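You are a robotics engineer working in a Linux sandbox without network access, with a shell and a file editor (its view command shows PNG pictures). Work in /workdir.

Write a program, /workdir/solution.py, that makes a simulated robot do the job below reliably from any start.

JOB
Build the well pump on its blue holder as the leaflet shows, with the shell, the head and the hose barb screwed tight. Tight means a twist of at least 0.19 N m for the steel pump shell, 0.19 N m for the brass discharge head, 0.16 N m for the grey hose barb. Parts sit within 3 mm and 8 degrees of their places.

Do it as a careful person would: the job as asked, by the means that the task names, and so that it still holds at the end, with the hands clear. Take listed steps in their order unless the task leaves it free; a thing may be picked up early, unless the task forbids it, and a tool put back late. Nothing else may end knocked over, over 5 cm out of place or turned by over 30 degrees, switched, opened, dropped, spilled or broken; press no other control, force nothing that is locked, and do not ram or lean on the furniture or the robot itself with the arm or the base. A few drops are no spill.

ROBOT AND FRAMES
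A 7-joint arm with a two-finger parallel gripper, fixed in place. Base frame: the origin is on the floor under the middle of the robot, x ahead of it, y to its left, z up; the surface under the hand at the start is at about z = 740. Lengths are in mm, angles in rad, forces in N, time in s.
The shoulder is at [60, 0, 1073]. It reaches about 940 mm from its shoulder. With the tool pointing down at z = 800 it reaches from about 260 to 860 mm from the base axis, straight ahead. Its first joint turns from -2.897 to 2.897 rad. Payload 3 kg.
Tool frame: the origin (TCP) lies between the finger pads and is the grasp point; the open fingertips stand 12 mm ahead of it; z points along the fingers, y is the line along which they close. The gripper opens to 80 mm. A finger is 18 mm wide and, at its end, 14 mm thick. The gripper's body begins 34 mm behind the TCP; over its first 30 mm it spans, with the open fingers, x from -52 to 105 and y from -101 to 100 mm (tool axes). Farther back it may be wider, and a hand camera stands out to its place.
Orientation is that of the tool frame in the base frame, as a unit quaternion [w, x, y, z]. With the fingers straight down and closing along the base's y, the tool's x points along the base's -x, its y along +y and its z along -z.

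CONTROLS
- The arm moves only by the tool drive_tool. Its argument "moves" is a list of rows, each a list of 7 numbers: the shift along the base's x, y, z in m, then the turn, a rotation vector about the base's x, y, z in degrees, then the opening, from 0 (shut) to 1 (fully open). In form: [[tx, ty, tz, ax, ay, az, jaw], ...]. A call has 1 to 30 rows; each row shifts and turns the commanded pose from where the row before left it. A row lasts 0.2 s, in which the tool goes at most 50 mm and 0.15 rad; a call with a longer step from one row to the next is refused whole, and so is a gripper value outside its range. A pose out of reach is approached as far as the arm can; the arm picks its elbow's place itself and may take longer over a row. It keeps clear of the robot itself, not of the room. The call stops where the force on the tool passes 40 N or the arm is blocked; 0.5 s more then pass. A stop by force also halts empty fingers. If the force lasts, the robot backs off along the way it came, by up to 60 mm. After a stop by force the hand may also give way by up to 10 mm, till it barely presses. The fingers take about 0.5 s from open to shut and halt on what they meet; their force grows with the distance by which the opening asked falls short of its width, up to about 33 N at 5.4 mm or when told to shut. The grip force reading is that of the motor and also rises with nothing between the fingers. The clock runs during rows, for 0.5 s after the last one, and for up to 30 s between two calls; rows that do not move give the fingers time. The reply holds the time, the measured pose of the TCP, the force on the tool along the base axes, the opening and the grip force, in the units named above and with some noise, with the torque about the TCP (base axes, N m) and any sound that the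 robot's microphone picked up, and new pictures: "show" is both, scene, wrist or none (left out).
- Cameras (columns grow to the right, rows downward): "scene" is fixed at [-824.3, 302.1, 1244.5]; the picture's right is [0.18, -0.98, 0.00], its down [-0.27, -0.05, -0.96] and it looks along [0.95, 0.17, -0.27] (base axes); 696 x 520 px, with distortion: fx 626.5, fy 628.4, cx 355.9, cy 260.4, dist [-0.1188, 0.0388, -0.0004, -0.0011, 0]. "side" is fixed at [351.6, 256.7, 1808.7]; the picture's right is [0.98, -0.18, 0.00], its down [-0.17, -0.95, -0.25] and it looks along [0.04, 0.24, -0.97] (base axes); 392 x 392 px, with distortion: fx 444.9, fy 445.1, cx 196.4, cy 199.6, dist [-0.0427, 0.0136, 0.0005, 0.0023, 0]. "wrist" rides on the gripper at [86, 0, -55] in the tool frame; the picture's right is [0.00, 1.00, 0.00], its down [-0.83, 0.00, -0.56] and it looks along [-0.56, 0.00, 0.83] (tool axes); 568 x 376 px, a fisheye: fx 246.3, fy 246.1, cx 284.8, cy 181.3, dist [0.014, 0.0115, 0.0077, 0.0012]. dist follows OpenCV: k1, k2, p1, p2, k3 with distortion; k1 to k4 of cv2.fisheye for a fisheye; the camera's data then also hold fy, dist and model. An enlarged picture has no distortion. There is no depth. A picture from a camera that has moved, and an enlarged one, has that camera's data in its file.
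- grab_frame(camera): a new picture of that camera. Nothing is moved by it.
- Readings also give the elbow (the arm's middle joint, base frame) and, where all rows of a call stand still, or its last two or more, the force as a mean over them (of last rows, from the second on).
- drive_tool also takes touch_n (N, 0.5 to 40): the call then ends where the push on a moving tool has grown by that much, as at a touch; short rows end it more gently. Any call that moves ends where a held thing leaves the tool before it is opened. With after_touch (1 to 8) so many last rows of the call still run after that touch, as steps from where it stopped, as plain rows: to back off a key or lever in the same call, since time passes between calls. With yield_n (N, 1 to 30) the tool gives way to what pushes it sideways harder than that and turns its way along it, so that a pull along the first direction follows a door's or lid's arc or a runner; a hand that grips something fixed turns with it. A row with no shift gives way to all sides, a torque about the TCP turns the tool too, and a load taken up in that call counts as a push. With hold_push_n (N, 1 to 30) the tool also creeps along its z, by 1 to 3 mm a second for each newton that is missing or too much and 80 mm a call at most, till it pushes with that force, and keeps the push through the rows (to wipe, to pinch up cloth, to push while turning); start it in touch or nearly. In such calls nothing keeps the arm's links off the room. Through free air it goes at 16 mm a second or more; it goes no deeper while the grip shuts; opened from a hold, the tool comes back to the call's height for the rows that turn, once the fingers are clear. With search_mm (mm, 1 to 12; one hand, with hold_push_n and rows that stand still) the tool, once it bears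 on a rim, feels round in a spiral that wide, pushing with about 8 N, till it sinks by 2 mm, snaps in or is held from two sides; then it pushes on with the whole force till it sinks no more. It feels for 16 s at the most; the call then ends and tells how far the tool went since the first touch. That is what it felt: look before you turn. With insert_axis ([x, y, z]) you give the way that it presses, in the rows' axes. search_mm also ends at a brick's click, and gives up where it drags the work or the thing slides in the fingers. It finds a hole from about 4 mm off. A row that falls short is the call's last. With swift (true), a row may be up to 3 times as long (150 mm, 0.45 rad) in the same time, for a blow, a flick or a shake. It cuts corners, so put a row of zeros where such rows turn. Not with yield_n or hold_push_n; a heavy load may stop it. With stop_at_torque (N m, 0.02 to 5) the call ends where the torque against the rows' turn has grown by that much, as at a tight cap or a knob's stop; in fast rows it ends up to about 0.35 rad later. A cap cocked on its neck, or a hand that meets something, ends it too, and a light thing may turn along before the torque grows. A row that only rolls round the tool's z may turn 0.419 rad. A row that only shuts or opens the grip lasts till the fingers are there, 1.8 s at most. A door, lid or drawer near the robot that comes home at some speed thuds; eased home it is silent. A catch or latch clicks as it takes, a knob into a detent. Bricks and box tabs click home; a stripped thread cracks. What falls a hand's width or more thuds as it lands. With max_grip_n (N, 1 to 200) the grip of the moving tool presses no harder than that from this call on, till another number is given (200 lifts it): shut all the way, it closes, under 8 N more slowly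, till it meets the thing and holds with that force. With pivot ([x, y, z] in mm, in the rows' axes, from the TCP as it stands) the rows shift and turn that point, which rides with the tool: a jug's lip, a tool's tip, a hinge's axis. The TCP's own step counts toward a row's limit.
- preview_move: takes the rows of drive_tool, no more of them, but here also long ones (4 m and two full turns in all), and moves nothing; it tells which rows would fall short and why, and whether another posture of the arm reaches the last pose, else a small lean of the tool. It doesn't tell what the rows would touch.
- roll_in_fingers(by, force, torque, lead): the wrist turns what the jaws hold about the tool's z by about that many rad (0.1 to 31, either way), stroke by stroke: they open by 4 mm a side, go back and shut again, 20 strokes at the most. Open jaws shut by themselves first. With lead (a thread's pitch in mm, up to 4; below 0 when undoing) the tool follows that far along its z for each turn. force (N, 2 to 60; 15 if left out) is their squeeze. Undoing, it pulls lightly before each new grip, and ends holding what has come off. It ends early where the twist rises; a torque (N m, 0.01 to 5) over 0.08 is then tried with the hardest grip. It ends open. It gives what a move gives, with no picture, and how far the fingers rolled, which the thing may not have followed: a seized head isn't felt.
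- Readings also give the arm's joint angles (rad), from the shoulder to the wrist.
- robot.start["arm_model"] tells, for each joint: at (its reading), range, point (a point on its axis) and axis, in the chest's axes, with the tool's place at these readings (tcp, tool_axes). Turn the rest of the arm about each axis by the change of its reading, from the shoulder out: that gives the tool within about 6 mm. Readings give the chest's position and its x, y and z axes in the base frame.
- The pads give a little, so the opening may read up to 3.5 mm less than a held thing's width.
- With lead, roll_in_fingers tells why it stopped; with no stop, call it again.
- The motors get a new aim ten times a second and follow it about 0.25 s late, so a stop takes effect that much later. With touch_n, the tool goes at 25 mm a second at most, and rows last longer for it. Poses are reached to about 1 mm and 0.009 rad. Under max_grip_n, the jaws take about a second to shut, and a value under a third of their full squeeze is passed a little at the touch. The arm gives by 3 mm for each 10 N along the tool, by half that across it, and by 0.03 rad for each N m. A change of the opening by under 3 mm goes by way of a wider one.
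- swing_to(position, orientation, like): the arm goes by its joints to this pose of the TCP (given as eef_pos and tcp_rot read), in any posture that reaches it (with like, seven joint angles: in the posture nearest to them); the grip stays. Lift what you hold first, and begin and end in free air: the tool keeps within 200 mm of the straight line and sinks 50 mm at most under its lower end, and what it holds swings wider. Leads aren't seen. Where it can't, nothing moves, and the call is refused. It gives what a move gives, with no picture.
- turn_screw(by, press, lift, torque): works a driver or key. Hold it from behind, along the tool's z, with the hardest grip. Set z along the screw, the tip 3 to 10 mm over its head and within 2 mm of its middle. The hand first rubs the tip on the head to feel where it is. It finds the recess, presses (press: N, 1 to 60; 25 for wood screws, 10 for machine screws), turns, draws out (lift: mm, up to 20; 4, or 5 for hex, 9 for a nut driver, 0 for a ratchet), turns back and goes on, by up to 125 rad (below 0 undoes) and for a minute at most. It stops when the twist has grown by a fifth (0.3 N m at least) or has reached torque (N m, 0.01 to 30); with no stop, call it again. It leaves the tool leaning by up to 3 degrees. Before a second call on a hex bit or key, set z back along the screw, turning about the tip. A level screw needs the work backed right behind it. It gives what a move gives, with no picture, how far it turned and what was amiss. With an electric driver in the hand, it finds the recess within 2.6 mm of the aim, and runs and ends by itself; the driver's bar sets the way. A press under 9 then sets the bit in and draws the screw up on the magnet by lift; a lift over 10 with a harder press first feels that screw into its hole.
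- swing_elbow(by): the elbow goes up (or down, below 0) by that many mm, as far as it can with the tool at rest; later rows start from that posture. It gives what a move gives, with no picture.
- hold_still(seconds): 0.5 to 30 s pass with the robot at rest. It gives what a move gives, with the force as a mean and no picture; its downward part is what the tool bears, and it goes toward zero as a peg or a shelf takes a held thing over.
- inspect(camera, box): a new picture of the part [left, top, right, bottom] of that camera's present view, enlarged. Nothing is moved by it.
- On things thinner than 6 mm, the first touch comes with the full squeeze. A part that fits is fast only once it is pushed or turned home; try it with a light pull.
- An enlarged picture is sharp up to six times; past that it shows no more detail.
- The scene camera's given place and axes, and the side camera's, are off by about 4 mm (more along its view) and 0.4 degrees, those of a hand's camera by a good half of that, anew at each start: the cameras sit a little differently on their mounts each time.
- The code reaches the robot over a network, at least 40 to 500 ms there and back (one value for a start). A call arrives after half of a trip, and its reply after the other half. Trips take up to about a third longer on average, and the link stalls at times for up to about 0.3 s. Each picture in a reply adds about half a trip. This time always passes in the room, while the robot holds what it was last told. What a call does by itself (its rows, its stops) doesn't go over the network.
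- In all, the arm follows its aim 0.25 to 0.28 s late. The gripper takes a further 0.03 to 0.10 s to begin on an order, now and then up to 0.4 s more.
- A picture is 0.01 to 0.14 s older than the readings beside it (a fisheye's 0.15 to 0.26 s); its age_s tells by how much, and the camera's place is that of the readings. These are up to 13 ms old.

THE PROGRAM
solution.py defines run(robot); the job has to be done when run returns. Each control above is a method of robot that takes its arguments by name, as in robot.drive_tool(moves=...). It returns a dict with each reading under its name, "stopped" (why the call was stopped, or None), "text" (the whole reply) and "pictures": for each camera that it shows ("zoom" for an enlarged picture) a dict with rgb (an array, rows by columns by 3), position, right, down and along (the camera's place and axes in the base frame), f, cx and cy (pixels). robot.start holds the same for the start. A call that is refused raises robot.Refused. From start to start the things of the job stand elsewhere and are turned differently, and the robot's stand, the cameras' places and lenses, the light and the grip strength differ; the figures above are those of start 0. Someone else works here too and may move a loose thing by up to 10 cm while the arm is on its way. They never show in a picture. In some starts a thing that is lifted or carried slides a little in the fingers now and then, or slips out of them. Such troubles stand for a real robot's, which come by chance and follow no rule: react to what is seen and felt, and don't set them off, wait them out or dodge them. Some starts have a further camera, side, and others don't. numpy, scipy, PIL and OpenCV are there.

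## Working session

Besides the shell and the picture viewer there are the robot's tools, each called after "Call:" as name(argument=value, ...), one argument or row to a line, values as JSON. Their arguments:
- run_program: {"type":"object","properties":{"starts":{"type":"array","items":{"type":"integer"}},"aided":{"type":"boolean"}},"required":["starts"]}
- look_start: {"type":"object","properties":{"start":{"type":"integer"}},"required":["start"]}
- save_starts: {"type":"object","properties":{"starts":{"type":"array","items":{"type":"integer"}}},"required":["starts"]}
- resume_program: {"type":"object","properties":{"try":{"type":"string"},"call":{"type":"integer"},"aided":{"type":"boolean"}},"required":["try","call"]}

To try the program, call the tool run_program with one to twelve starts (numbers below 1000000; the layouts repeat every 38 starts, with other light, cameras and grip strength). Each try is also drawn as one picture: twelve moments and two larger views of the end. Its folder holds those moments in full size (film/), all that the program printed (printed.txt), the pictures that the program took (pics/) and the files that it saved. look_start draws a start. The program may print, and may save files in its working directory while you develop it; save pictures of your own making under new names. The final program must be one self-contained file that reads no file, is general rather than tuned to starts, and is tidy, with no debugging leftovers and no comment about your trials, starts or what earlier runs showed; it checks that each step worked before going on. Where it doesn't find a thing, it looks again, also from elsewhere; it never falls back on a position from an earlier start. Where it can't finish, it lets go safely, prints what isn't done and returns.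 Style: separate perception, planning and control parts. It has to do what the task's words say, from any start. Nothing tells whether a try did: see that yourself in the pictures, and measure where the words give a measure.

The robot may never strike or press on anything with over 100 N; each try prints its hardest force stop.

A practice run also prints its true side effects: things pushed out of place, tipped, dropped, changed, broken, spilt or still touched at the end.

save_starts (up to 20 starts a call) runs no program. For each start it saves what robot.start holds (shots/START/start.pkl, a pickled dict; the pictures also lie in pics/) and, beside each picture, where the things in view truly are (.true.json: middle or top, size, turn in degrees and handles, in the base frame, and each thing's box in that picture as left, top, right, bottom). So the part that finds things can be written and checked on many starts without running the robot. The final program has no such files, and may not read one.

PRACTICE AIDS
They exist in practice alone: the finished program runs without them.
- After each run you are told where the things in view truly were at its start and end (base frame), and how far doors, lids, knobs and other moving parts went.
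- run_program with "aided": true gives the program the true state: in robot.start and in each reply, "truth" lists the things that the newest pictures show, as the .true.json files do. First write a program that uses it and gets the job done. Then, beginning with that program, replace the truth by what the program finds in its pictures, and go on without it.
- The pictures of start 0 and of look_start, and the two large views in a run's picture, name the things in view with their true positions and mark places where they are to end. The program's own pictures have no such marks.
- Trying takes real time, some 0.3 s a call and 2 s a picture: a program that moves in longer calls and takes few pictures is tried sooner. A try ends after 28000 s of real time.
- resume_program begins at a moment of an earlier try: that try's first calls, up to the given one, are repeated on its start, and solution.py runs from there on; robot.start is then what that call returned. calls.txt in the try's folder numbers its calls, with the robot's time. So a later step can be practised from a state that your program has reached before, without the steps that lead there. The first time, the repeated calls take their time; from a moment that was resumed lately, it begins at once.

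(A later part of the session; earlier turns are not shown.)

```bash
cd /workdir; cat src/h_arm.py src/i_job.py
```

```text
# =============================================================================
# Control
# =============================================================================

class Setback(Exception):
    """A step did not work this time."""


class Refusal(Setback):
    """The robot refused a call, and nothing moved."""


def pose_of(reading):
    w, x, y, z = reading["tcp_rot"]
    return Pose(np.array(reading["eef_pos"], float), Rotation.from_quat([x, y, z, w]).as_matrix())


class Arm:
    """Moves the tool. `aim` is the pose from which the next rows count."""

    def __init__(self, robot):
        self.robot = robot
        self.reading = robot.start
        self.aim = self.pose
        self.jaw = min(self.opening, FULL_OPENING)

    @property
    def pose(self):
        return pose_of(self.reading)

    @property
    def opening(self):
        return self.reading["opening"]

    @property
    def joints(self):
        return np.array(self.reading["joint angles"], float)

    def call(self, control, **arguments):
        """Runs one of the robot's controls and counts on from where the tool then is."""
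        try:
            self.reading = getattr(self.robot, control)(**arguments)
        except self.robot.Refused as refusal:
            raise Refusal(f"the robot refused {control}: {refusal}") from refusal
        self.aim = self.pose
        return self.reading

    def drive(self, goal, step=45.0, pause=0, **options):
        """Goes straight to the goal and tells whether it got there."""
        shift, swing = goal.p - self.aim.p, turn_vector(goal.R @ self.aim.R.T)
        count = int(np.ceil(max(np.linalg.norm(shift) / step, np.linalg.norm(swing) / 0.12, 1)))
        jaw = min(self.jaw / FULL_OPENING, 1.0)
        rows = [[*(shift / count / 1000).tolist(), *np.degrees(swing / count).tolist(), jaw]] * count
        rows += [[0.0] * 6 + [jaw]] * pause
        for first in range(0, len(rows), 30):
            if self.call("drive_tool", moves=rows[first:first + 30], show="none", **options)["stopped"]:
                return False
        if np.linalg.norm(self.pose.p - goal.p) > 8 or np.linalg.norm(turn_vector(self.pose.R @ goal.R.T)) > 0.05:
            return False
        self.aim = goal
        return True

    def move(self, goal, **options):
        if not self.drive(goal, **options):
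            raise Setback("the hand was stopped on its way")

    def rise(self, height, **options):
        self.move(self.aim.shifted(height * UP), **options)

    def swing(self, goal, posture):
        x, y, z, w = Rotation.from_matrix(goal.R).as_quat().tolist()
        reply = self.call("swing_to", position=goal.p.tolist(), orientation=[w, x, y, z], like=posture.tolist())
        if reply["stopped"] or np.linalg.norm(self.pose.p - goal.p) > 10:
            raise Setback("the arm was stopped in a swing")
        self.aim = goal

    def settle(self, goal, tip=np.zeros(3), within=0.35, tries=6):
        """Corrects the aim until the tool, and most exactly its point `tip`, reads as at the goal."""
        self.move(goal)
        for _ in range(tries):
            off, twist = goal.to_world(tip) - self.pose.to_world(tip), turn_vector(goal.R @ self.pose.R.T)
            askew = np.linalg.norm(twist) > 0.008
            if np.hypot(*off[:2]) < within and abs(off[2]) < 0.8 and not askew:
                break
            axes = turn(0.6 * askew * twist) @ self.aim.R
            self.move(Pose(self.aim.to_world(tip) + 0.65 * off - axes @ tip, axes))
        self.aim = goal

    def feel_in(self):
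        """Feels round with the shut hand's part, which bears on a rim, until it sinks."""
        self.call("drive_tool", moves=[[0.0] * 7] * 3, show="none", hold_push_n=8, search_mm=4, insert_axis=[0, 0, -1])

    def set_jaws(self, opening, **options):
        self.jaw = min(opening, FULL_OPENING)
        self.drive(self.aim, pause=1, **options)


class Eye:
    """The hand camera, with the error of its mount once that is measured."""

    def __init__(self, arm):
        self.arm = arm
        self.lens = Camera(arm.robot.start["pictures"].get("wrist")
                           or arm.robot.grab_frame(camera="wrist")["pictures"]["wrist"])
        self.mount = np.zeros(6)

    def picture(self, data, mask_hand=True):
        picture = Picture(data, self.arm.pose @ CAMERA_IN_TOOL)
        picture.pose = picture.given.nudged(self.mount)
        for corners in hand_blocks(self.arm.opening) if mask_hand else ():
            picture.hide(self.arm.pose.to_world(corners))
        return picture

    def frame(self):
        """A picture of the camera's whole view."""
        return self.picture(self.arm.robot.grab_frame(camera="wrist")["pictures"]["wrist"])

    def look(self, point, radius, mask_hand=True):
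        """An enlarged picture of the ball round a point."""
        view = self.arm.pose @ CAMERA_IN_TOOL
        half = max(20.0, 1.1 * self.lens.focal[0] * np.arctan2(radius, np.linalg.norm(point - view.p)))
        middle = self.lens.project(point, view).clip(20, self.lens.size - 20)
        box = np.r_[(middle - half).clip(0), np.minimum(middle + half, self.lens.size)].astype(int)
        return self.picture(self.arm.robot.inspect(camera="wrist", box=box.tolist())["pictures"]["zoom"], mask_hand)


def hand_blocks(opening):
    """The corners of the blocks that cover the hand as its camera sees it, in the tool frame."""
    w = opening / 2
    blocks = [((-9.5, 9.5), (w - 0.3, w + 15), (-8, 12.5)), ((-11, 11), (w + 5, w + 28), (-36, -6)),
              ((-22, 22), (0, 104), (-60, -33))]
    return [lattice(xs, side * np.array(ys), zs, 0)[:, :3] for xs, ys, zs in blocks for side in (-1, 1)]


# =============================================================================
# The job
# =============================================================================

# Places in the holder's frame: those that the camera is aimed at from above, and its enlarged views.
STATIONS = [(40, -30), (-180, 0), (240, 0)]
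MORE_STATIONS = [(-120, 110), (160, 110), (300, -140), (-200, -150)]
TILES = [(x, y) for x in (-220, 40, 300) for y in (-130, 130)]
CLOSE_RISE = 45.0           # how far over its grasp the hand takes a close look at a part
SEAT_PLAY = 4.0             # how much too high a part that is home may look
GUIDING_GRIP = 4.0          # a grip, in N, in which a part can line up with the shaft
ATTEMPTS = 6
ENTRY_SPINS = rad([0, 0, 8, -8, 20, -20, 30])      # how far an impeller is turned for each try at the shaft


class Scout:
    """Takes the hand about the bench and keeps the world up to date with what its camera sees."""

    def __init__(self, robot):
        self.arm, self.chain, self.world = Arm(robot), Chain(robot.start), World()
        self.eye, self.plan = Eye(self.arm), Planner(self.chain, self.world)
        self.held = None            # the part in the fingers, with its pose in the tool frame
        self.surveyed = False       # whether the bench was surveyed since the last grasp

    def swing(self, posture, splits=3):
        """Swings the arm to a posture; what the robot refuses is done in halves, at last in a straight line."""
        goal = self.chain.tool_pose(posture)
        try:
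            self.arm.swing(goal, posture)
        except Refusal:
            if not splits:
                return self.arm.move(goal)
            self.swing((self.arm.joints + posture) / 2, splits - 1)
            self.swing(posture, splits - 1)

    def travel(self, visit):
        """Takes the tool to the pose above a visit, over everything on the bench."""
        obstacles, balls = self.world.obstacles(floor=LOOSE_TOP), hand_balls(self.arm.opening, self.held)
        for _ in range(3):
            route = plan_route(self.chain, obstacles, balls, self.arm.joints, visit.posture_above)
            if route is None:
                break
            rise, stops = route
            if rise == 0 or self.arm.drive(self.arm.aim.shifted(rise * UP)):
                for posture in stops:
                    self.swing(posture)
                return self.arm.move(visit.above)
        raise Setback("the arm finds no free way")

    def view(self, point, heading, leans=(20, 30, 40), distance=430, off_axis=rad(8)):
        """Aims the camera at a point and tells whether there was a way to."""
        visit = self.plan.view(point, heading, leans, distance, off_axis, self.arm.opening, self.arm.joints)
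        if visit:
            self.travel(visit)
        return visit is not None

    def holder_candidates(self):
        """Places where the holder may be: from the first pictures, then from a look all round."""
        pictures = [Picture(data) for data in self.arm.robot.start["pictures"].values()]
        guesses = sorted(sum(map(holder_guesses, pictures), []), key=lambda guess: -guess[0])
        yield from thinned([spot for _, spot in guesses], 80)[:3]
        for bearing in bearing_of(self.arm.pose.p - self.chain.shoulder) + rad([0, -45, 45, -90, 90, -135, 135]):
            if self.view(standing(self.chain.shoulder + 600 * heading_vector(bearing)).p, bearing):
                yield from [spot for _, spot in holder_guesses(self.eye.frame())]

    def find_holder(self):
        for spot in self.holder_candidates():
            if self.view(spot, bearing_of(spot - self.chain.shoulder)):
                fit = fit_holder(self.eye.look(spot + 50 * UP, 150), spot)
                if fit.match > 0.45:
                    return fit.pose.at_height(BENCH_Z)
        raise Setback("the blue holder was not found")

    def calibrate(self):
        """Measures the holder's place and the camera's mount together, from views all round the holder."""
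        holder, pictures = self.world.holder, []
        middle = holder.p + 70 * UP
        self.arm.set_jaws(50)
        for heading, lean in ((340, 0), (30, 30), (150, 30), (200, 0)):
            if self.view(middle, holder.yaw + rad(heading), (lean, 15), 300, rad(5)):
                pictures.append(self.eye.look(middle, 105))
        tips = self.eye.look(self.arm.pose.p, 45, mask_hand=False)
        marks = [(tips, fingertip_outline(self.arm.opening), self.arm.pose)]
        fit = Fit(holder, 0.0, 0, fingertip_mount(tips, self.arm.pose, self.arm.opening))
        for spread, reach in ((8, 8), (3, 3), (3, 1)):
            fit = fit_pose(pictures, holder_outline, fit.pose, (spread, spread, 2, 0, 0, 0.05), reach, fit.mount, marks)
        if len(pictures) < 3 or fit.match < 0.5:
            raise Setback("the holder could not be measured")
        self.world.holder, self.eye.mount = fit.pose, fit.mount

    def photograph(self, stations):
        """From each station, the whole view and then enlarged views of the bench."""
        holder, views = self.world.holder, []
        self.arm.set_jaws(FULL_OPENING)
        for x, y in stations:
            if self.view(holder.to_world([x, y, 0]), holder.yaw + np.pi / 2):
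                views.append([self.eye.frame()] + [self.eye.look(holder.to_world([*tile, 0]), 165)
                                                   for tile in TILES if abs(tile[0] - x) < 300])
        if not views:
            raise Setback("the camera cannot be brought over the bench")
        return views

    def parts_in(self, stations):
        for picture in sum(stations, []):
            self.world.hide_fixed(picture)
        return find_parts(stations, self.world.wanted(), self.world.holder)

    def survey(self, views=None):
        """Finds the loose parts and whatever else is on the bench; looks from elsewhere if one is missing."""
        world, views = self.world, views or self.photograph(STATIONS)
        for further in (MORE_STATIONS[:2], MORE_STATIONS[2:], []):
            world.parts = self.parts_in([[picture.copy() for picture in view[1:]] for view in views])
            if len(world.parts) == sum(world.wanted().values()) or not further:
                break
            views = views + self.photograph(further)
        frames = [view[0] for view in views[:len(STATIONS)]]
        for frame in frames:
            world.hide_fixed(frame)
        world.set_clutter(find_clutter(frames, world.holder))
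        self.surveyed = True

    def explore(self):
        """Finds the holder, the leaflet and the parts, and measures the camera's mount."""
        world = self.world
        world.leaflet, self.eye.mount = None, np.zeros(6)
        world.holder = self.find_holder()
        views = self.photograph(STATIONS)
        frames = [view[0] for view in views] + [Picture(self.arm.robot.start["pictures"]["scene"])]
        world.leaflet = fit_leaflet(frames, world.holder).pose
        self.calibrate()
        for picture in sum(views, []):
            picture.pose = picture.given.nudged(self.eye.mount)
        world.leaflet = fit_leaflet(frames, world.holder).pose
        self.survey(views)
        world.kit_area = [part.pose.p for part in world.parts]

    def bench_unchanged(self, part):
        """Whether the part still stands where it was seen, with no newcomer beside it."""
        def same(a, b):
            return a.kind == b.kind and gap(a.pose.p, b.pose.p) < 8

        seen = self.parts_in([[self.eye.look(part.pose.p, 170)]])
        return (any(same(other, part) for other in seen)
                and all(other.score < CLEAR_SIGHTING or any(same(other, known) for known in self.world.parts)
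                        for other in seen))

    def look_at(self, part):
        shape = SHAPES[part.kind]
        return self.eye.look(part.pose.to_world(shape.height / 2 * UP), np.hypot(shape.radius, shape.height / 2) + 8)

    def height_on_pump(self, step, highest, from_here=False):
        """How high the step's part sits on the pump, if it shows there up to a height.

        The first view in which it is down at its rest settles the matter.
        """
        holder, height = self.world.holder, None
        heights = np.arange(step.rest - 5, highest + 5, 0.5)
        point = holder.p + (heights.mean() + SHAPES[step.kind].height / 2) * UP
        radius = np.hypot((np.ptp(heights) + SHAPES[step.kind].height) / 2, SHAPES[step.kind].radius) + 8
        heading = self.arm.pose.yaw
        for side in (None, 0, 100) if from_here else (0, 100):
            if side is None or self.view(point, heading + rad(side), (-15, 0), 250, 0.0):
                fit = fit_on_axis(self.eye.look(point, radius), step.kind, holder, heights)
                if fit.match > 0.45 and fit.count > 30:
                    height = fit.pose.p[2] - holder.p[2]
                    if height < step.rest + SEAT_PLAY:
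                        break
        return height


class Builder(Scout):
    """Handles the parts and builds the pump."""

    def take(self, part, visit):
        """Grips a part and lifts it."""
        arm, grip = self.arm, GRIPS[part.kind]
        arm.set_jaws(grip.width + JAW_PLAY)
        self.travel(visit)
        surveyed, self.surveyed = self.surveyed, False
        if not surveyed and not self.bench_unchanged(part):
            raise Setback(f"the bench round the {part.kind} does not look as before")
        arm.move(visit.pose.shifted(CLOSE_RISE * UP), step=15, touch_n=8)
        fit = fit_close(self.look_at(part), part)
        if fit.match < 0.35:
            raise Setback(f"the {part.kind} does not show where it was")
        goal = visit.pose.shifted(fit.pose.p - part.pose.p)
        arm.move(goal.shifted(CLOSE_RISE * UP))
        arm.move(goal, step=8, touch_n=8)
        arm.settle(goal, within=0.5, tries=3)
        arm.set_jaws(0, max_grip_n=grip.force)
        if not grip.holds(arm.opening):
            raise Setback(f"the fingers closed to {arm.opening} mm on the {part.kind}")
        pose = arm.pose.inverse() @ fit.pose
        self.held = Part(part.kind, pose.shifted([0, -pose.to_world(grip.height * UP)[1], 0]))
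        self.world.parts.remove(part)
        if self.plan.on_pump(part.pose.p):
            arm.rise(LOOK_RISE, step=10, touch_n=20)
        else:
            arm.rise(LOOK_RISE)

    def look_at_held(self):
        """Measures the held part's pose anew, and tells whether it is much as it was."""
        part = Part(self.held.kind, self.arm.pose @ self.held.pose)
        if not GRIPS[part.kind].holds(self.arm.opening):
            raise Setback(f"the {part.kind} has left the fingers")
        pose = fit_held(self.look_at(part), part, self.arm.pose).pose
        self.held = Part(part.kind, self.arm.pose.inverse() @ pose)
        return np.linalg.norm(pose.p - part.pose.p) < 3 and pose.tilt < rad(4)

    def carry(self, make_plan):
        """Takes the held part to the visit of a plan, which is made anew if the part has slid."""
        for _ in range(3):
            plan = make_plan()
            if plan is None:
                raise Setback(f"there is no way to put the {self.held.kind} down as it is held")
            self.travel(plan[0])
            if self.look_at_held():
                return plan
        raise Setback(f"the {self.held.kind} does not keep still in the fingers")

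    def held_height(self):
        """The height of the held part's foot over the holder's."""
        return (self.arm.pose @ self.held.pose).p[2] - self.world.holder.p[2]

    def let_go(self, play, rise):
        self.arm.set_jaws(self.arm.opening + play)
        self.held = None
        self.arm.rise(rise)

    def put_down(self, keep_free=None):
        """Stands the held part on an open place of the bench."""
        _, pose = self.carry(lambda: self.plan.parking(self.held, self.arm.joints, keep_free))
        goal = pose @ self.held.pose.inverse()
        self.arm.move(goal.shifted(6 * UP), step=15, touch_n=8)
        self.arm.drive(goal.shifted(-3 * UP), step=1.5, touch_n=4)
        self.world.parts.append(Part(self.held.kind, pose))
        self.let_go(JAW_PLAY, LOOK_RISE)

    def make_way(self, parts):
        """Moves one of the parts to an open place, or else what keeps the hand from one."""
        plan = self.plan.first_move(parts, self.arm.joints)
        if plan:
            part, visit, freed = plan
            self.take(part, visit)
            self.put_down(freed)
        return plan is not None

    def bring_within_reach(self):
        """Moves the parts that the growing pump would shut in."""
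        for _ in range(4):
            parts = self.plan.soon_out_of_reach(self.arm.joints)
            if not parts or not self.make_way(parts):
                return

    def fetch(self, step):
        """Ends with the step's part in the fingers, held so that it can be put on."""
        for _ in range(6):
            parts = self.world.parts_of(step.kind)
            parts = [part for part in parts if self.plan.on_pump(part.pose.p)] or parts
            if not parts:
                raise Setback(f"no {step.kind} was found on the bench")
            plan = self.plan.best_grasp(parts, self.plan.fitting_leans(step), self.arm.joints)
            if plan:
                return self.take(*plan)
            if not self.make_way(parts):
                break
        raise Setback(f"the hand cannot get at the {step.kind}")

    def lower(self, step, at, lowest):
        """One try at lowering the held part by feel; at(height) is the tool pose for a height of its foot."""
        arm, tip = self.arm, self.held.pose.p
        bottom, entered = at(lowest - 3 * (lowest < step.rest + 1)), max(step.captive, lowest + 2.5)
        guided = at(step.captive - 2) if step.captive else bottom
        if self.held_height() > step.gate + 15:
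            arm.settle(at(self.held_height()), tip, within=0.7, tries=3)
        if not arm.drive(at(step.gate), step=6, touch_n=6):
            return False
        arm.settle(at(step.gate), tip)
        arm.drive(guided, step=2.5, touch_n=8)
        if self.held_height() > entered and GRIPS[step.kind].holds(arm.opening):
            blocked = self.held_height()
            arm.feel_in()
            if entered < self.held_height() < blocked - 2:
                arm.drive(arm.aim.at_height(guided.p[2]), step=2.5, touch_n=8)
        if self.held_height() > entered:
            return False
        if step.captive and arm.aim.p[2] > bottom.p[2]:
            arm.drive(arm.aim.at_height(bottom.p[2]), step=4, touch_n=8, max_grip_n=GUIDING_GRIP)
        return bool(step.captive) or GRIPS[step.kind].holds(arm.opening)

    def put_on(self, step):
        """Lowers the held part onto the pump and lets go; tells at what height."""
        arm, plan = self.arm, None
        for spin in ENTRY_SPINS if step.kind == "impeller" else np.zeros(3):
            plan = plan or self.carry(lambda: self.plan.placing(step, self.held, arm.joints))
            _, yaw, lowest = plan
            if self.lower(step, lambda z: self.plan.pump_goal(self.held, z, yaw + spin), lowest):
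                height = self.held_height()
                self.world.built.append(step)
                self.let_go(RELEASE_PLAY, step.hover - height)
                return height
            arm.rise(step.hover - self.held_height(), step=10, touch_n=20)
            if not self.look_at_held():
                plan = None
        raise Setback(f"the {step.kind} does not go onto the pump")

    def twist_held(self, limit):
        """Grips hard and turns by small steps; tells the twist that the part bore, up to the limit."""
        arm = self.arm
        arm.drive(arm.aim, pause=2)
        idle, twist = arm.reading["torque"][2], 0.0
        arm.set_jaws(0)
        for _ in range(20):
            arm.move(Pose(arm.aim.p, turn(-0.01 * UP) @ arm.aim.R), pause=2)
            twist = arm.reading["torque"][2] - idle
            if twist >= limit:
                break
        return twist

    def screw_tight(self, step):
        """Screws down the part that rests on its thread, until it bears more than the twist asked for."""
        arm, grip = self.arm, WRENCH_GRIPS[step.kind]
        visit = self.plan.wrench(step, arm.joints)
        if visit is None:
            raise Setback(f"the hand cannot get over the {step.kind}")
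        arm.set_jaws(grip.width + JAW_PLAY, max_grip_n=200)
        self.travel(visit)
        arm.move(visit.pose, step=8, touch_n=8)
        arm.settle(visit.pose)
        twist = 0.0
        for _ in range(5):
            reply = arm.call("roll_in_fingers", by=31, force=20, torque=1.6 * step.twist, lead=THREAD_PITCH)
            arm.jaw = arm.opening
            if reply["stopped"]:
                twist = self.twist_held(1.2 * step.twist)
                arm.set_jaws(grip.width + JAW_PLAY)
                if twist >= 1.2 * step.twist:
                    break
        arm.move(arm.aim.at_height(visit.above.p[2]))
        if twist < 1.2 * step.twist:
            raise Setback(f"the {step.kind} does not get tight")

    def free_hand(self):
        """Lifts the hand clear and stands what it holds on the bench; what jams on the pump is left there."""
        arm = self.arm
        clear = arm.aim.at_height(max(arm.aim.p[2], self.plan.clear_height(arm.pose, self.held)))
        if self.held:
            jammed = not arm.drive(clear, step=10, touch_n=20) and self.plan.on_pump((arm.pose @ self.held.pose).p)
            if jammed or not GRIPS[self.held.kind].holds(arm.opening):
                self.held = None
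        if self.held:
            return self.put_down()
        arm.set_jaws(arm.jaw or arm.opening + RELEASE_PLAY)
        arm.drive(clear, step=20)

    def recover(self, step):
        """Frees the hand and finds the parts afresh, also the step's part if it is on the pump."""
        world = self.world
        self.free_hand()
        self.survey()
        if step not in world.built and len(world.parts_of(step.kind)) < world.wanted()[step.kind]:
            height = self.height_on_pump(step, max(step.rest, step.gate - 4))
            if height is not None and height < step.rest + SEAT_PLAY:
                world.built.append(step)
            elif height is not None:
                world.parts.append(Part(step.kind, world.holder.shifted(height * UP)))

    def carry_out(self, step):
        if step not in self.world.built:
            if step is STEPS[0] or step.kind == "shell":
                self.bring_within_reach()
            self.fetch(step)
            released = self.put_on(step)
            height = self.height_on_pump(step, released, from_here=released < step.rest + 3)
            if height is not None and height > step.rest + SEAT_PLAY:
                self.world.built.remove(step)
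                raise Setback(f"the {step.kind} sits too high")
        if step.twist:
            self.screw_tight(step)

    def persist(self, action, recover):
        """Tries an action until it works, and tells whether it did."""
        for attempt in range(ATTEMPTS):
            try:
                if attempt:
                    recover()
                action()
                return True
            except Setback as setback:
                print(f"Setback: {setback}.")
        return False

    def withdraw(self):
        """Leaves the hand empty and clear of the work."""
        arm = self.arm
        if not self.persist(self.free_hand, lambda: None) and self.held:
            arm.drive(arm.aim.at_height(BENCH_Z), step=5, touch_n=4)
            arm.set_jaws(arm.opening + JAW_PLAY)
        arm.drive(arm.aim.shifted(80 * UP))


def run(robot):
    builder, left = Builder(robot), list(STEPS)
    if builder.persist(builder.explore, lambda: None):
        while left and builder.persist(lambda: builder.carry_out(left[0]), lambda: builder.recover(left[0])):
            left.pop(0)
        builder.withdraw()
    print("Not done: " + ", ".join(map(str, left)) if left else "The pump is built and screwed tight.")
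```

```bash
cd /workdir; cat exp/debug.py exp/resume.py exp/drops.py tools/dev.py /tmp/tip.py tools/ed.py; cat tools/chk.py
```

```text
# ---------------- practice logging (not part of the final program) ----------------
import pickle, time, functools
np.set_printoptions(precision=2, suppress=True, linewidth=220)
_LOG = open('log.txt', 'w'); _B = [None]; _N = [0]; _LOOKS = {}
def L(*a):
    t = _B[0].arm.reading.get('t') if _B[0] else 0
    _LOG.write(f"[{_N[0]} t{t} c{time.process_time():.0f}] " + ' '.join(str(x) for x in a) + '\n'); _LOG.flush()
class _Robot:
    def __init__(s, r): s._r = r; s.start = r.start; s.Refused = r.Refused
    def __getattr__(s, name):
        f = getattr(s._r, name)
        def g(**k):
            _N[0] += 1; rep = f(**k)
            if name in ('inspect', 'grab_frame'):
                _LOOKS[_N[0]] = {k: _B[0].arm.reading[k] for k in ('eef_pos', 'tcp_rot', 'opening')}
            elif rep.get('stopped') or name == 'roll_in_fingers':
                L('   ', name, 'STOP', rep.get('stopped'), rep['eef_pos'], 'F', rep['ft_force'], 'T', rep['torque'], 'op', rep['opening'], {k: v for k, v in rep.items() if k in ('fingers rolled', 'strokes', 'sound', 'heard')})
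            if name not in ('inspect', 'grab_frame') and ('sound' in rep['text'] or 'heard' in rep['text']):
                L('    sound', [l for l in rep['text'].split('\n') if 'sound' in l or 'heard' in l])
            return rep
        return g
def _wrap(owner, name, show=None, pre=None):
    f = owner[name] if isinstance(owner, dict) else getattr(owner, name)
    @functools.wraps(f)
    def g(*a, **k):
        if pre: pre(*a, **k)
        try: r = f(*a, **k)
        except Setback as e:
            if not getattr(e, 'logged', 0): e.logged = 1; L('SETBACK', name, e)
            raise
        if show: show(r, *a, **k)
        return r
    if isinstance(owner, dict): owner[name] = g
    else: setattr(owner, name, g)
_G = globals()
def _loc(p): return _B[0].world.holder.to_local(p).round(1)
def _lean(p): return round(np.degrees(np.arccos(-p.R[2, 2])))
def _save(b, step):
    pickle.dump(dict(n=_N[0], holder=(b.world.holder.p, b.world.holder.R), leaflet=(b.world.leaflet.p, b.world.leaflet.R), clutter=b.world.clutter, kit=b.world.kit_area,
        parts=[(p.kind, p.pose.p, p.pose.R) for p in b.world.parts], built=len(b.world.built), mount=b.eye.mount, jaw=b.arm.jaw,
        start={k: v for k, v in b.arm.robot.start.items()} if step.number == 2 else None), open(f'state{step.number}.pkl', 'wb'))
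    pickle.dump(_LOOKS, open('looks.pkl', 'wb'))
_seen = set()
def _pre_step(b, step):
    L('==', step)
    if step.number not in _seen: _seen.add(step.number); _save(b, step)
_wrap(Builder, 'carry_out', pre=_pre_step)
_wrap(Scout, 'calibrate', lambda r, b: L('holder', b.world.holder.p, round(b.world.holder.yaw, 3), 'mount', b.eye.mount * [1, 1, 1, 1e3, 1e3, 1e3]))
_wrap(Scout, 'survey', lambda r, b, *a: L('survey', len(b.world.parts), ' '.join(f"{p.kind[:3]}{p.pose.p[:2].round().astype(int)}{p.score:.2f}" for p in b.world.parts)))
_wrap(Scout, 'parts_in', lambda r, b, st: len(st) == 1 and L('  wide', ' '.join(f"{p.kind[:3]}{p.pose.p[:2].round().astype(int)}{p.score:.2f}" for p in r)))
_wrap(Builder, 'take', lambda r, b, p, v: L('  taken op', b.arm.opening, 'held', b.held.pose.p), lambda b, p, v: L(' take', p.kind, p.pose.p[:2].round(), _loc(p.pose.p)[:2].round(), 'lean', _lean(v.pose), 'head', round(np.degrees(v.pose.yaw)), 'cost', round(v.cost, 1)))
_wrap(Builder, 'put_down', lambda r, b, *a: L('  parked', b.world.parts[-1].pose.p))
_wrap(Builder, 'put_on', lambda r, b, s: L('  released', round(r, 1), 'rest', s.rest))
_wrap(Builder, 'twist_held', lambda r, b, s: L('  twist', round(r, 3), 'z', _loc(b.arm.pose.p)))
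_wrap(Builder, 'recover'); _wrap(Scout, 'explore')
_wrap(_G, 'fit_holder', lambda r, *a: L('fit_holder', r.pose.p, round(r.match, 2)))
_wrap(_G, 'fit_leaflet', lambda r, *a: L('leaflet', _loc(r.pose.p), round(r.match, 2)))
_wrap(_G, 'fit_close', lambda r, pic, p: L('  close', round(r.match, 2), (r.pose.p - p.pose.p)[:2]))
_wrap(_G, 'fit_held', lambda r, pic, p, t: L('  inhand', round(r.match, 2), r.count, t.R.T @ (r.pose.p - p.pose.p), np.degrees(t.R.T @ turn_vector(r.pose.R @ p.pose.R.T))))
_wrap(_G, 'fit_on_axis', lambda r, *a: L('  axis', round(r.match, 2), r.count, _loc(r.pose.p), round(np.degrees(r.pose.tilt), 1)))
_init = Scout.__init__
def _init2(s, robot): _init(s, robot); _B[0] = s
Scout.__init__ = _init2
_run = run
def run(robot):
    try: _run(_Robot(robot))
    finally: import resource; L('END', resource.getrusage(0).ru_maxrss // 1000, 'MB'); pickle.dump(_LOOKS, open('looks.pkl', 'wb'))


# ---------------- practice: rebuild the builder from a saved state ----------------
def revive(robot, folder, number):
    first = pickle.load(open(f'{folder}/state2.pkl', 'rb')); st = pickle.load(open(f'{folder}/state{number}.pkl', 'rb'))
    r = _Robot(robot); now = dict(robot.start)
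    r.start = {**first['start'], **{k: v for k, v in now.items() if k != 'pictures'}}
    b = Builder(r); w = b.world
    w.holder, w.leaflet, w.clutter, w.kit_area = Pose(*st['holder']), Pose(*st['leaflet']), st['clutter'], st['kit']
    w.parts = [Part(k, Pose(p, R)) for k, p, R in st['parts']]; w.built = STEPS[:st['built']]; b.eye.mount = st['mount']; b.arm.jaw = st['jaw']
    return b


def run(robot):
    import json
    b = Builder(_Robot(robot)); b.explore(); arm, w = b.arm, b.world; _save(b, STEPS[0])
    rng = np.random.default_rng(int(abs(w.parts[0].pose.p[0]) * 100)); todo = [p for p in w.parts]
    todo = sorted(todo, key=lambda p: p.kind != 'shell' and rng.random())
    seen = Counter(); drops = []
    for part in todo:
        seen[part.kind] += 1
        if seen[part.kind] > 2: continue
        try:
            b.surveyed = True
            v = b.plan.grasp(part, LEANS, arm.joints)
            if v is None: continue
            b.take(part, v); wild = rng.random() < .6
            extra = rng.uniform(0, 110) if not wild else 0
            arm.drive(arm.aim.shifted(extra * UP))
            if wild:
                R = turn(rad(rng.uniform(50, 75)) * np.cross(unit((arm.aim.p - b.chain.shoulder) * [1, 1, 0]), UP)) @ hand_axes(arm.aim.yaw)
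                arm.drive(Pose(arm.aim.p + 25 * UP, R))
            drops.append((part.kind, wild, (arm.pose @ b.held.pose).p.tolist()))
            arm.set_jaws(FULL_OPENING); b.held = None; arm.drive(arm.aim, pause=4)
            arm.drive(arm.aim.at_height(960))
        except Setback as e:
            L('skip', e); b.held = None; arm.set_jaws(FULL_OPENING); arm.drive(arm.aim.at_height(960))
    n0 = _N[0]; truths = []
    f = robot.inspect
    def spy(**k):
        r = f(**k); truths.append(r.get('truth')); return r
    robot.inspect = spy
    views = b.photograph(STATIONS + MORE_STATIONS)
    keep = [[dict(rgb=p.rgb, free=p.free > .5, p=p.pose.p, R=p.pose.R, focal=p.focal, centre=p.centre, model=p.model, dist=p.dist) for p in v] for v in views]
    pickle.dump(dict(views=keep, truths=truths, drops=drops, n=_N[0]), open('drops.pkl', 'wb')); L('END')
import sys,glob,json,pickle,os,time
from PIL import Image
exec('\n'.join(open(f).read() for f in sorted(glob.glob('/workdir/src/*.py'))))
def loaddata(f):
    f=f.rsplit('.',1)[0]; p=json.load(open(f+'.json')); p['rgb']=np.array(Image.open(f+'.png').convert('RGB')); return p
def loadpic(f,mount=None):
    p=Picture(loaddata(f))
    if mount is not None: p.pose=p.given.nudged(mount)
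    return p
def draw(pic,outline,pose,im=None,col=(255,0,0),gamma=.7):
    if im is None: im=(255*(pic.rgb/255)**gamma).astype(np.uint8)
    _,px,_=placed_edges(pic,outline,pose)
    for u,v in px: cv2.circle(im,(int(u*16),int(v*16)),14,col,-1,cv2.LINE_AA,4)
    return im
def tile(ims,n,out='/tmp/a.png',scale=1):
    ims=[cv2.resize(i,None,fx=scale,fy=scale,interpolation=cv2.INTER_AREA) for i in ims]
    h=max(i.shape[0] for i in ims); w=max(i.shape[1] for i in ims); M=np.zeros((h*(-(-len(ims)//n)),w*n,3),np.uint8)
    for k,i in enumerate(ims): M[k//n*h:k//n*h+i.shape[0],k%n*w:k%n*w+i.shape[1]]=i
    Image.fromarray(M).save(out)
def text(im,s,y=16,col=(255,255,0),sc=.55): cv2.putText(im,s,(3,y),0,sc,col,1,cv2.LINE_AA); return im
M10=np.array([-0.2271,2.3164,2.7921,.0043,.0033,.0003])
def loadsurvey(d):
    L=pickle.load(open(f'{d}/survey.pkl','rb')); out={}
    for k,v in L.items():
        if isinstance(v,dict) and 'focal' in v:
            p=Picture(dict(rgb=v['rgb'],f=v['focal'][0],fy=v['focal'][1],cx=v['centre'][0],cy=v['centre'][1],model=v['model'],dist=v['dist'],right=[1,0,0],down=[0,1,0],along=[0,0,1]),Pose(v['p'],v['R']))
            p.pose=p.given.nudged(L['mount'])
            if k!='tip':
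                for c in hand_blocks(v['opening']): p.hide(Pose(*v['tool']).to_world(c))
            out[k]=p
    return Pose(*L['H']),out,L
import re
def runinfo(d):
    """holder, mount, looks and log lines of a run"""
    st=pickle.load(open(f'{d}/state2.pkl','rb')); looks=pickle.load(open(f'{d}/looks.pkl','rb'))
    log=[(int(l.split(' ')[0][1:]),l.split('] ',1)[1].strip()) for l in open(f'{d}/log.txt') if l.strip()]
    files=sorted((f for f in glob.glob(f'{d}/pics/*.png') if '/000_' not in f),key=lambda f:int(os.path.basename(f).split('_')[0]))[-len(looks):]
    def pic(n,mask=True):
        f=files[sorted(looks).index(n)]; r=looks[n]; tool=pose_of(r)
        p=Picture(loaddata(f),tool@CAMERA_IN_TOOL); p.pose=p.given.nudged(st['mount']); p.tool=tool; p.opening=r['opening']
        for c in hand_blocks(r['opening']) if mask else (): p.hide(tool.to_world(c))
        return p
    return Pose(*st['holder']),log,pic
def loaddrops(d):
    """world, views (lists of pictures) and true things of a drop experiment"""
    sys.path.insert(0,'/workdir/tools'); import truth
    D=pickle.load(open(f'{d}/drops.pkl','rb')); st=pickle.load(open(f'{d}/state2.pkl','rb')); w=World()
    w.holder,w.leaflet,w.clutter,w.kit_area=Pose(*st['holder']),Pose(*st['leaflet']),st['clutter'],st['kit']; views=[]
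    for v in D['views']:
        views.append([])
        for x in v:
            p=Picture(dict(rgb=x['rgb'],f=x['focal'][0],fy=x['focal'][1],cx=x['centre'][0],cy=x['centre'][1],model=x['model'],dist=x['dist'],right=[1,0,0],down=[0,1,0],along=[0,0,1]),Pose(x['p'],x['R']))
            p.free=x['free'].astype(np.float32); views[-1].append(p)
    T={}
    for t in D['truths']:
        for x in (t['things'] if isinstance(t,dict) else t or []):
            k=truth.kind(x['name'])
            if k and not any(y['kind']==k and gap(y['centre'],x['centre'])<12 for y in T.values()): T[len(T)]=dict(x,kind=k)
    return w,views,list(T.values()),D['drops']
exec(open('/workdir/tools/dev.py').read())
np.set_printoptions(precision=2,suppress=True)
for s in sys.argv[1:]:
    w,views,T,drops=loaddrops(f'/workdir/runs/029_start{s}'); t=time.time()
    st=[[p.copy() for p in v[1:]] for v in views]
    for p in sum(st,[]): w.hide_fixed(p)
    found=find_parts(st,w.wanted(),w.holder)
    for p in found:
        x=min((x for x in T if x['kind']==p.kind),key=lambda x:gap(x['centre'],p.pose.p),default=None)
        if x is None or gap(x['centre'],p.pose.p)>6 or x['tilt']>3: print(s,'FALSE upright',p.kind,w.holder.to_local(p.pose.p).round(),round(p.score,2),x and (x['tilt'],round(gap(x['centre'],p.pose.p))))
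    print(s,'upright',len(found),round(time.time()-t))
    for kind in sorted({x['kind'] for x in T if x['tilt']>3 and x['centre'][2]>700}):
        t=time.time(); pl=busy_places(sum(st,[]),kind,w.holder); x=next(x for x in T if x['tilt']>3 and x['kind']==kind); out=[]
        k=int(np.argmin([gap(p,x['centre']) for p in pl]))
        for i,p in enumerate(pl[:10]):
            r=tipped_sighting(st,kind,p)
            if r: out.append(f"{r.score:.2f}"+(f"*({gap(r.middle,x['centre']):.0f},{np.degrees(r.pose.tilt):.0f})" if gap(r.middle,x['centre'])<25 else ''))
        print(' ',kind,x['tilt'],'places',len(pl),'rank',k,round(gap(pl[k],x['centre'])),' '.join(out),round(time.time()-t),'s',flush=True)
def sub(f,pairs):
    f='/workdir/'+f; s=open(f).read()
    for a,b in pairs:
        assert s.count(a)==1,(f,s.count(a),a)
        s=s.replace(a,b)
    open(f,'w').write(s)
def between(f,a,b,new):
    """replace from the start of text a up to (not including) text b; b=None: to the end"""
    f='/workdir/'+f; s=open(f).read(); assert s.count(a)==1,(f,a); i=s.index(a); j=len(s) if b is None else s.index(b,i+1)
    open(f,'w').write(s[:i]+new+s[j:])
"""Short digest of runs: python3 tools/chk.py 022"""
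import sys,glob,re
for d in sorted(glob.glob(f'/workdir/runs/{sys.argv[1]}_start*'),key=lambda d:int(d.split('start')[1])):
    try: ls=open(d+'/log.txt').read().split('\n')
    except FileNotFoundError: print(d,'no log'); continue
    print('#',d.split('/')[-1],ls[-2][:22], next((l.split('] ')[1] for l in ls if '] holder' in l),''))
    step=''; T=[]; shown=0
    for l in ls:
        if not l: continue
        n=l.split(' ')[0][1:]; b=l.split('] ',1)[1].strip(); show=False
        if b.startswith('=='): step=b.split()[2]
        w=b.split()
        if w[0] in('SETBACK','parked','sound'): show=True
        if w[0]=='survey': 
            sc=re.findall(r'\](\d\.\d\d)',b); b=f"survey {w[1]} min {min(sc,default=0)}"; show=step!='' or w[1]!='14'
        if w[0]=='close' and float(w[1])<.42: show=True
        if w[0]=='inhand':
            v=[float(x) for x in re.findall(r'-?\d+\.\d*',b)]
            show=v[0]<.55 or max(map(abs,v[1:4]))>1.6 or max(map(abs,v[4:7]))>7
        if w[0]=='axis' and float(w[1])<.5: show=True
        if w[0]=='twist' and float(w[1])>.36: show=True
        if 'STOP' in b and 'roll_in' not in b:
            b=re.sub(r'stopped in row \d+: ','',b); b=re.sub(r'the force on the tool changed.*?tool got','touch',b); show=True
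            b=re.sub(r' T \[.*','',b)
        if 'STOP touch' in b:
            T.append(f"s{step}:{float(b.split(',')[2].split(']')[0])-740:.0f}"); continue
        if show and shown<14: print('  ',n,'s'+step,b[:140]); shown+=1
    print('   touches',' '.join(T[:22]),len(T))
```

```bash
cd /workdir; cat tools/mock.py; nproc; free -m
```

```text
"""Kinematic stand-in with perception stubbed by the truth: python3 tools/mock.py [-m seed] starts..."""
exec(open('/workdir/tools/dev.py').read())
sys.path.insert(0,'/workdir/tools'); import truth
HS=pickle.load(open('/workdir/tools/holders.pkl','rb'))
def true_world(s):
    st,T=truth.load(s); w=World(); xy,yaw=HS[s]; yaw=round(yaw/(np.pi/4))*np.pi/4 if s!=5 else -np.pi/4
    w.holder=standing(xy,740,yaw)
    w.parts=[Part(truth.kind(x['name']),standing(x['centre'])) for x in T if truth.kind(x['name'])]
    lf=[x for x in T if x['name']=='well pump leaflet']
    w.leaflet=standing(lf[0]['centre'],740,rad(lf[0]['yaw']))@standing((0,-97),0) if lf else Pose(*pickle.load(open('/workdir/tools/leaf.pkl','rb'))[s])
    w.clutter=np.array([[*w.holder.to_world([x,y,0])[:2],12,835] for x in range(360,480,20) for y in range(-100,61,20)]+[[*w.holder.to_world([x,y,0])[:2],12,800] for x in (-440,-420,-400,-380) for y in range(-160,81,20)])
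    if s==1: w.clutter=np.array(pickle.load(open('/workdir/tools/cl1.pkl','rb')))
    return st,w
class Mock:
    class Refused(Exception): pass
    def __init__(s,n,seed=None):
        s.start,s.w=true_world(n); s.c=Chain(s.start); s.q=np.array(s.start['joint angles']); s.aim=s.tool=pose_of(s.start); s.op=80.; s.held=None; s.n=0; s.log=[]; s.on=[]; s.tq=0
        s.off=s.c.tool_pose(s.q).inverse()@s.tool; s.rng=np.random.default_rng(seed); s.seed=seed
        if seed is not None:
            for p in s.rng.choice(s.w.parts,2,replace=False):
                for _ in range(100):
                    d=s.rng.uniform(50,100)*heading_vector(s.rng.uniform(0,7)); x=p.pose.p+d; l=s.w.holder.to_local(x)
                    if (np.abs(l[:2])>PLATE_HALF+30).any() and all(o is p or gap(x,o.pose.p)>56 for o in s.w.parts) and l[1]<s.w.holder.to_local(s.w.leaflet.p)[1]-60 and -230<l[1] and -340<l[0]<320 and gap(x,s.c.shoulder)<860:
                        p.pose=p.pose.shifted(d); break
    def reply(s,stopped=None):
        s.n+=1; x,y,z,w=Rotation.from_matrix(s.tool.R).as_quat()
        return {'stopped':stopped,'eef_pos':s.tool.p.tolist(),'tcp_rot':[w,x,y,z],'opening':s.op,'joint angles':s.q.tolist(),'torque':[0,0,s.tq],'ft_force':[0,0,0],'text':''}
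    def go(s,goal):
        q,ok=s.c.follow(s.q[None],goal.p[None],goal.R[None],8)
        if not ok[0] and np.linalg.norm(s.c.tool_pose(q[0]).p-goal.p)>4: s.log.append('SHORT'); s.q=q[0]; s.aim=s.tool=s.c.tool_pose(s.q); return False
        s.q=q[0]; s.aim=s.tool=goal
        if s.held: s.held[0].pose=s.tool@s.held[1]
        return True
    def drive_tool(s,moves,show=None,**k):
        for r in moves:
            assert all(type(v) is float for v in r),r
            assert np.linalg.norm(r[:3])<=.05 and np.linalg.norm(r[3:6])<=8.59 and 0<=r[6]<=1,r
            g=Pose(s.aim.p+1000*np.array(r[:3]),turn(rad(r[3:6]))@s.aim.R)
            if s.held and 'touch_n' in k:
                f=(g@s.held[1]).p; floor=740+(STEPS[len(s.on)].rest if gap(f,s.w.holder.p)<10 else 0)
                if f[2]<floor-.01: s.go(g.shifted((floor-f[2])*UP)); return s.reply('touch')
            if not s.go(g): return s.reply('short')
            if r[6]==0:
                if not s.held and not s.tq:
                    p=min(s.w.parts+s.on[-1:],key=lambda p:gap(p.pose.p,s.tool.p))
                    if gap(p.pose.p,s.tool.p)<7: s.held=(p,s.tool.inverse()@p.pose); s.op=GRIPS[p.kind].width; s.log.append(f"{p.kind[:2]}{np.degrees(np.arccos(min(1,-s.tool.R[2,2]))):.0f}")
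                    else: s.op=0.
            else:
                s.op=80*r[6]; s.tq=0
                if s.held:
                    p=s.held[0]; s.held=None
                    if gap(p.pose.p,s.w.holder.p)<10:
                        assert p.kind==STEPS[len(s.on)].kind; p.pose=p.pose.at_height(740+STEPS[len(s.on)].rest); s.on.append(p); s.w.parts.remove(p)
                    else: s.log.append('PARK')
        return s.reply()
    def swing_to(s,position,orientation,like):
        s.q=np.array(like); w,x,y,z=orientation; s.go(Pose(np.array(position),Rotation.from_quat([x,y,z,w]).as_matrix())); return s.reply()
    def roll_in_fingers(s,**k): s.tq=1e-9; return s.reply('tight')
    def pic(s): return dict(s.start['pictures']['wrist'],rgb=np.zeros((16,16,3),np.uint8))
    def grab_frame(s,camera): return {'pictures':{'wrist':s.pic()}}
    def inspect(s,camera,box): return {'pictures':{'zoom':s.pic()}}
R=[None]
def cp(p): return Part(p.kind,Pose(p.pose.p.copy(),np.eye(3)))
holder_guesses=lambda pic:[(1,R[0].w.holder.p)]
fit_holder=lambda *a:Fit(R[0].w.holder,1,100); fit_leaflet=lambda *a:Fit(R[0].w.leaflet,1,100)
fingertip_mount=lambda *a:np.zeros(6); fit_pose=lambda pics,o,pose,*a,**k:Fit(pose,1,100,np.zeros(6))
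find_parts=lambda *a:[cp(p) for p in R[0].w.parts]; find_clutter=lambda *a:R[0].w.clutter
fit_close=lambda pic,p:Fit(Pose(min(R[0].w.parts,key=lambda o:gap(o.pose.p,p.pose.p)).pose.p,np.eye(3)),1,100)
fit_held=lambda pic,p,t:Fit(p.pose,1,100); fit_on_axis=lambda *a:Fit(R[0].on[-1].pose,1,100)
Builder.twist_held=lambda s,l:l
if os.path.exists('/workdir/tools/mock_extra.py'): exec(open('/workdir/tools/mock_extra.py').read())
if __name__=='__main__':
    a=sys.argv[1:]; seed=None
    if a[0]=='-m': seed=int(a[1]); a=a[2:]
    out=print
    for n in map(int,a):
        t=time.time(); r=R[0]=Mock(n,None if seed is None else seed*100+n)
        print=lambda m:r.log.append('' if m.startswith('The pump is') else '['+m[:70]+']') if '['+m[:70]+']' not in r.log else 0
        run(r); out(n,f'{time.time()-t:.0f}s',r.n,'OK' if len(r.on)==14 else 'FAIL',' '.join(l for l in r.log if not re.fullmatch('[a-z][a-z]0',l)),flush=True)
2
               total        used        free      shared  buff/cache   available
Mem:            3984         349        3368          13         498        3634
Swap:              0           0           0
```

```bash
cd /workdir; grep -H -i -E "SETBACK|sound|left the|leaves|slip" runs/02[2-8]_start*/log.txt | cut -c1-230 | head -70
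```

```text
runs/022_start3/log.txt:[156 t286.0 c46] SETBACK put_on the hand was stopped on its way
runs/022_start3/log.txt:[157 t286.0 c46]     drive_tool STOP stopped in row 3: the held thing left the tool; the commanded pose is now the measured one [227.4, -531.9, 943.3] F [-0.3, 0.5, 0.2] T [0.02, 0.0, 0.02] op 0.0 {}
runs/022_start3/log.txt:[160 t291.2 c47] SETBACK put_down the impeller has left the fingers
runs/022_start3/log.txt:[288 t553.9 c131] SETBACK put_on the diffuser does not go onto the pump
runs/022_start3/log.txt:[408 t798.9 c209] SETBACK put_on the diffuser does not go onto the pump
runs/022_start3/log.txt:[524 t1036.6 c288] SETBACK put_on the diffuser does not go onto the pump
runs/022_start3/log.txt:[640 t1273.0 c366] SETBACK put_on the diffuser does not go onto the pump
runs/022_start3/log.txt:[757 t1520.2 c443] SETBACK put_on the diffuser does not go onto the pump
runs/022_start3/log.txt:[867 t1756.5 c526] SETBACK put_on the diffuser does not go onto the pump
runs/022_start3/log.txt:[981 t1999.2 c612] SETBACK put_on the diffuser does not go onto the pump
runs/022_start3/log.txt:[1092 t2233.3 c685] SETBACK put_on the diffuser does not go onto the pump
runs/022_start5/log.txt:[273 t348.9 c46] SETBACK put_on the impeller does not go onto the pump
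runs/025_start15/log.txt:[238 t341.4 c53] SETBACK take the bench round the impeller does not look as before
runs/025_start15/log.txt:[492 t844.4 c83] SETBACK take the bench round the barb does not look as before
runs/025_start19/log.txt:[123 t191.4 c45] SETBACK take the bench round the diffuser does not look as before
runs/025_start19/log.txt:[365 t507.9 c79] SETBACK take the bench round the shell does not look as before
runs/025_start19/log.txt:[504 t832.9 c95] SETBACK take the bench round the barb does not look as before
runs/025_start24/log.txt:[283 t398.3 c58] SETBACK put_on the robot refused swing_to: it found no way there; nothing moved
runs/025_start24/log.txt:[285 t399.3 c59] SETBACK put_down the robot refused swing_to: it found no way there; nothing moved
runs/025_start24/log.txt:[287 t400.5 c59] SETBACK put_down the robot refused swing_to: it found no way there; nothing moved
runs/025_start24/log.txt:[289 t401.7 c59] SETBACK put_down the robot refused swing_to: it found no way there; nothing moved
runs/025_start24/log.txt:[291 t403.1 c60] SETBACK put_down the robot refused swing_to: it found no way there; nothing moved
runs/025_start24/log.txt:[293 t404.5 c60] SETBACK put_down the robot refused swing_to: it found no way there; nothing moved
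runs/025_start24/log.txt:[295 t405.7 c61] SETBACK put_down the robot refused swing_to: it found no way there; nothing moved
runs/025_start24/log.txt:[297 t407.1 c61] SETBACK put_down the robot refused swing_to: it found no way there; nothing moved
runs/025_start24/log.txt:[299 t408.4 c61] SETBACK put_down the robot refused swing_to: it found no way there; nothing moved
runs/025_start24/log.txt:[301 t409.8 c62] SETBACK put_down the robot refused swing_to: it found no way there; nothing moved
runs/025_start24/log.txt:[303 t411.1 c62] SETBACK put_down the robot refused swing_to: it found no way there; nothing moved
runs/025_start24/log.txt:[305 t412.3 c62] SETBACK put_down the robot refused swing_to: it found no way there; nothing moved
runs/025_start3/log.txt:[259 t461.8 c53] SETBACK take the diffuser does not show where it was
runs/025_start31/log.txt:[448 t623.3 c65] SETBACK put_on the shell does not go onto the pump
runs/025_start7/log.txt:[70 t140.8 c35] SETBACK take the impeller does not show where it was
runs/027_start1/log.txt:[51 t88.3 c51]     sound ['heard: thud']
runs/027_start1/log.txt:[52 t89.6 c51]     drive_tool STOP stopped in row 1: the held thing left the tool; the commanded pose is now the measured one [657.0, 240.2, 961.4] F [0.7, 0.2, 0.9] T [0.01, -0.04, -0.01] op 0.0 {}
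runs/027_start1/log.txt:[55 t95.5 c52] SETBACK put_down the shell has left the fingers
runs/027_start1/log.txt:[128 t238.3 c138] SETBACK put_down the hand was stopped on its way
runs/027_start1/log.txt:[133 t251.8 c139] SETBACK put_down the hand was stopped on its way
runs/027_start1/log.txt:[138 t265.0 c139] SETBACK put_down the hand was stopped on its way
runs/027_start1/log.txt:[143 t278.4 c140] SETBACK put_down the hand was stopped on its way
runs/027_start1/log.txt:[148 t291.7 c141] SETBACK put_down the hand was stopped on its way
runs/027_start1/log.txt:[153 t304.9 c141] SETBACK put_down the hand was stopped on its way
runs/027_start1/log.txt:[158 t318.1 c142] SETBACK put_down the hand was stopped on its way
runs/027_start1/log.txt:[163 t331.3 c143] SETBACK put_down the hand was stopped on its way
runs/027_start1/log.txt:[168 t344.5 c143] SETBACK put_down the hand was stopped on its way
runs/027_start1/log.txt:[173 t357.7 c144] SETBACK put_down the hand was stopped on its way
runs/027_start1/log.txt:[178 t370.9 c144] SETBACK put_down the hand was stopped on its way
runs/027_start11/log.txt:[100 t172.5 c44] SETBACK take the diffuser does not show where it was
runs/027_start11/log.txt:[263 t408.2 c71] SETBACK take the bench round the impeller does not look as before
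runs/027_start11/log.txt:[494 t879.3 c98] SETBACK take the bench round the barb does not look as before
runs/027_start13/log.txt:[160 t325.8 c50] SETBACK take the diffuser does not show where it was
runs/027_start13/log.txt:[462 t1028.5 c87] SETBACK take the bench round the barb does not look as before
runs/027_start16/log.txt:[349 t569.2 c69] SETBACK take the bench round the shell does not look as before
runs/027_start16/log.txt:[518 t970.7 c103] SETBACK take the bench round the barb does not look as before
runs/027_start20/log.txt:[220 t319.7 c54] SETBACK take the diffuser does not show where it was
runs/027_start24/log.txt:[46 t78.5 c37] SETBACK take the screen does not show where it was
runs/027_start24/log.txt:[547 t896.9 c99] SETBACK put_on the poppet does not go onto the pump
runs/027_start24/log.txt:[678 t1028.6 c110] SETBACK put_on the poppet does not go onto the pump
runs/027_start24/log.txt:[785 t1141.5 c120] SETBACK put_on the poppet does not go onto the pump
runs/027_start24/log.txt:[914 t1273.3 c131] SETBACK put_on the poppet does not go onto the pump
runs/027_start24/log.txt:[1029 t1394.9 c141] SETBACK put_on the poppet does not go onto the pump
runs/027_start24/log.txt:[1139 t1511.2 c152] SETBACK put_on the poppet does not go onto the pump
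runs/027_start33/log.txt:[256 t409.1 c56] SETBACK take the bench round the impeller does not look as before
```

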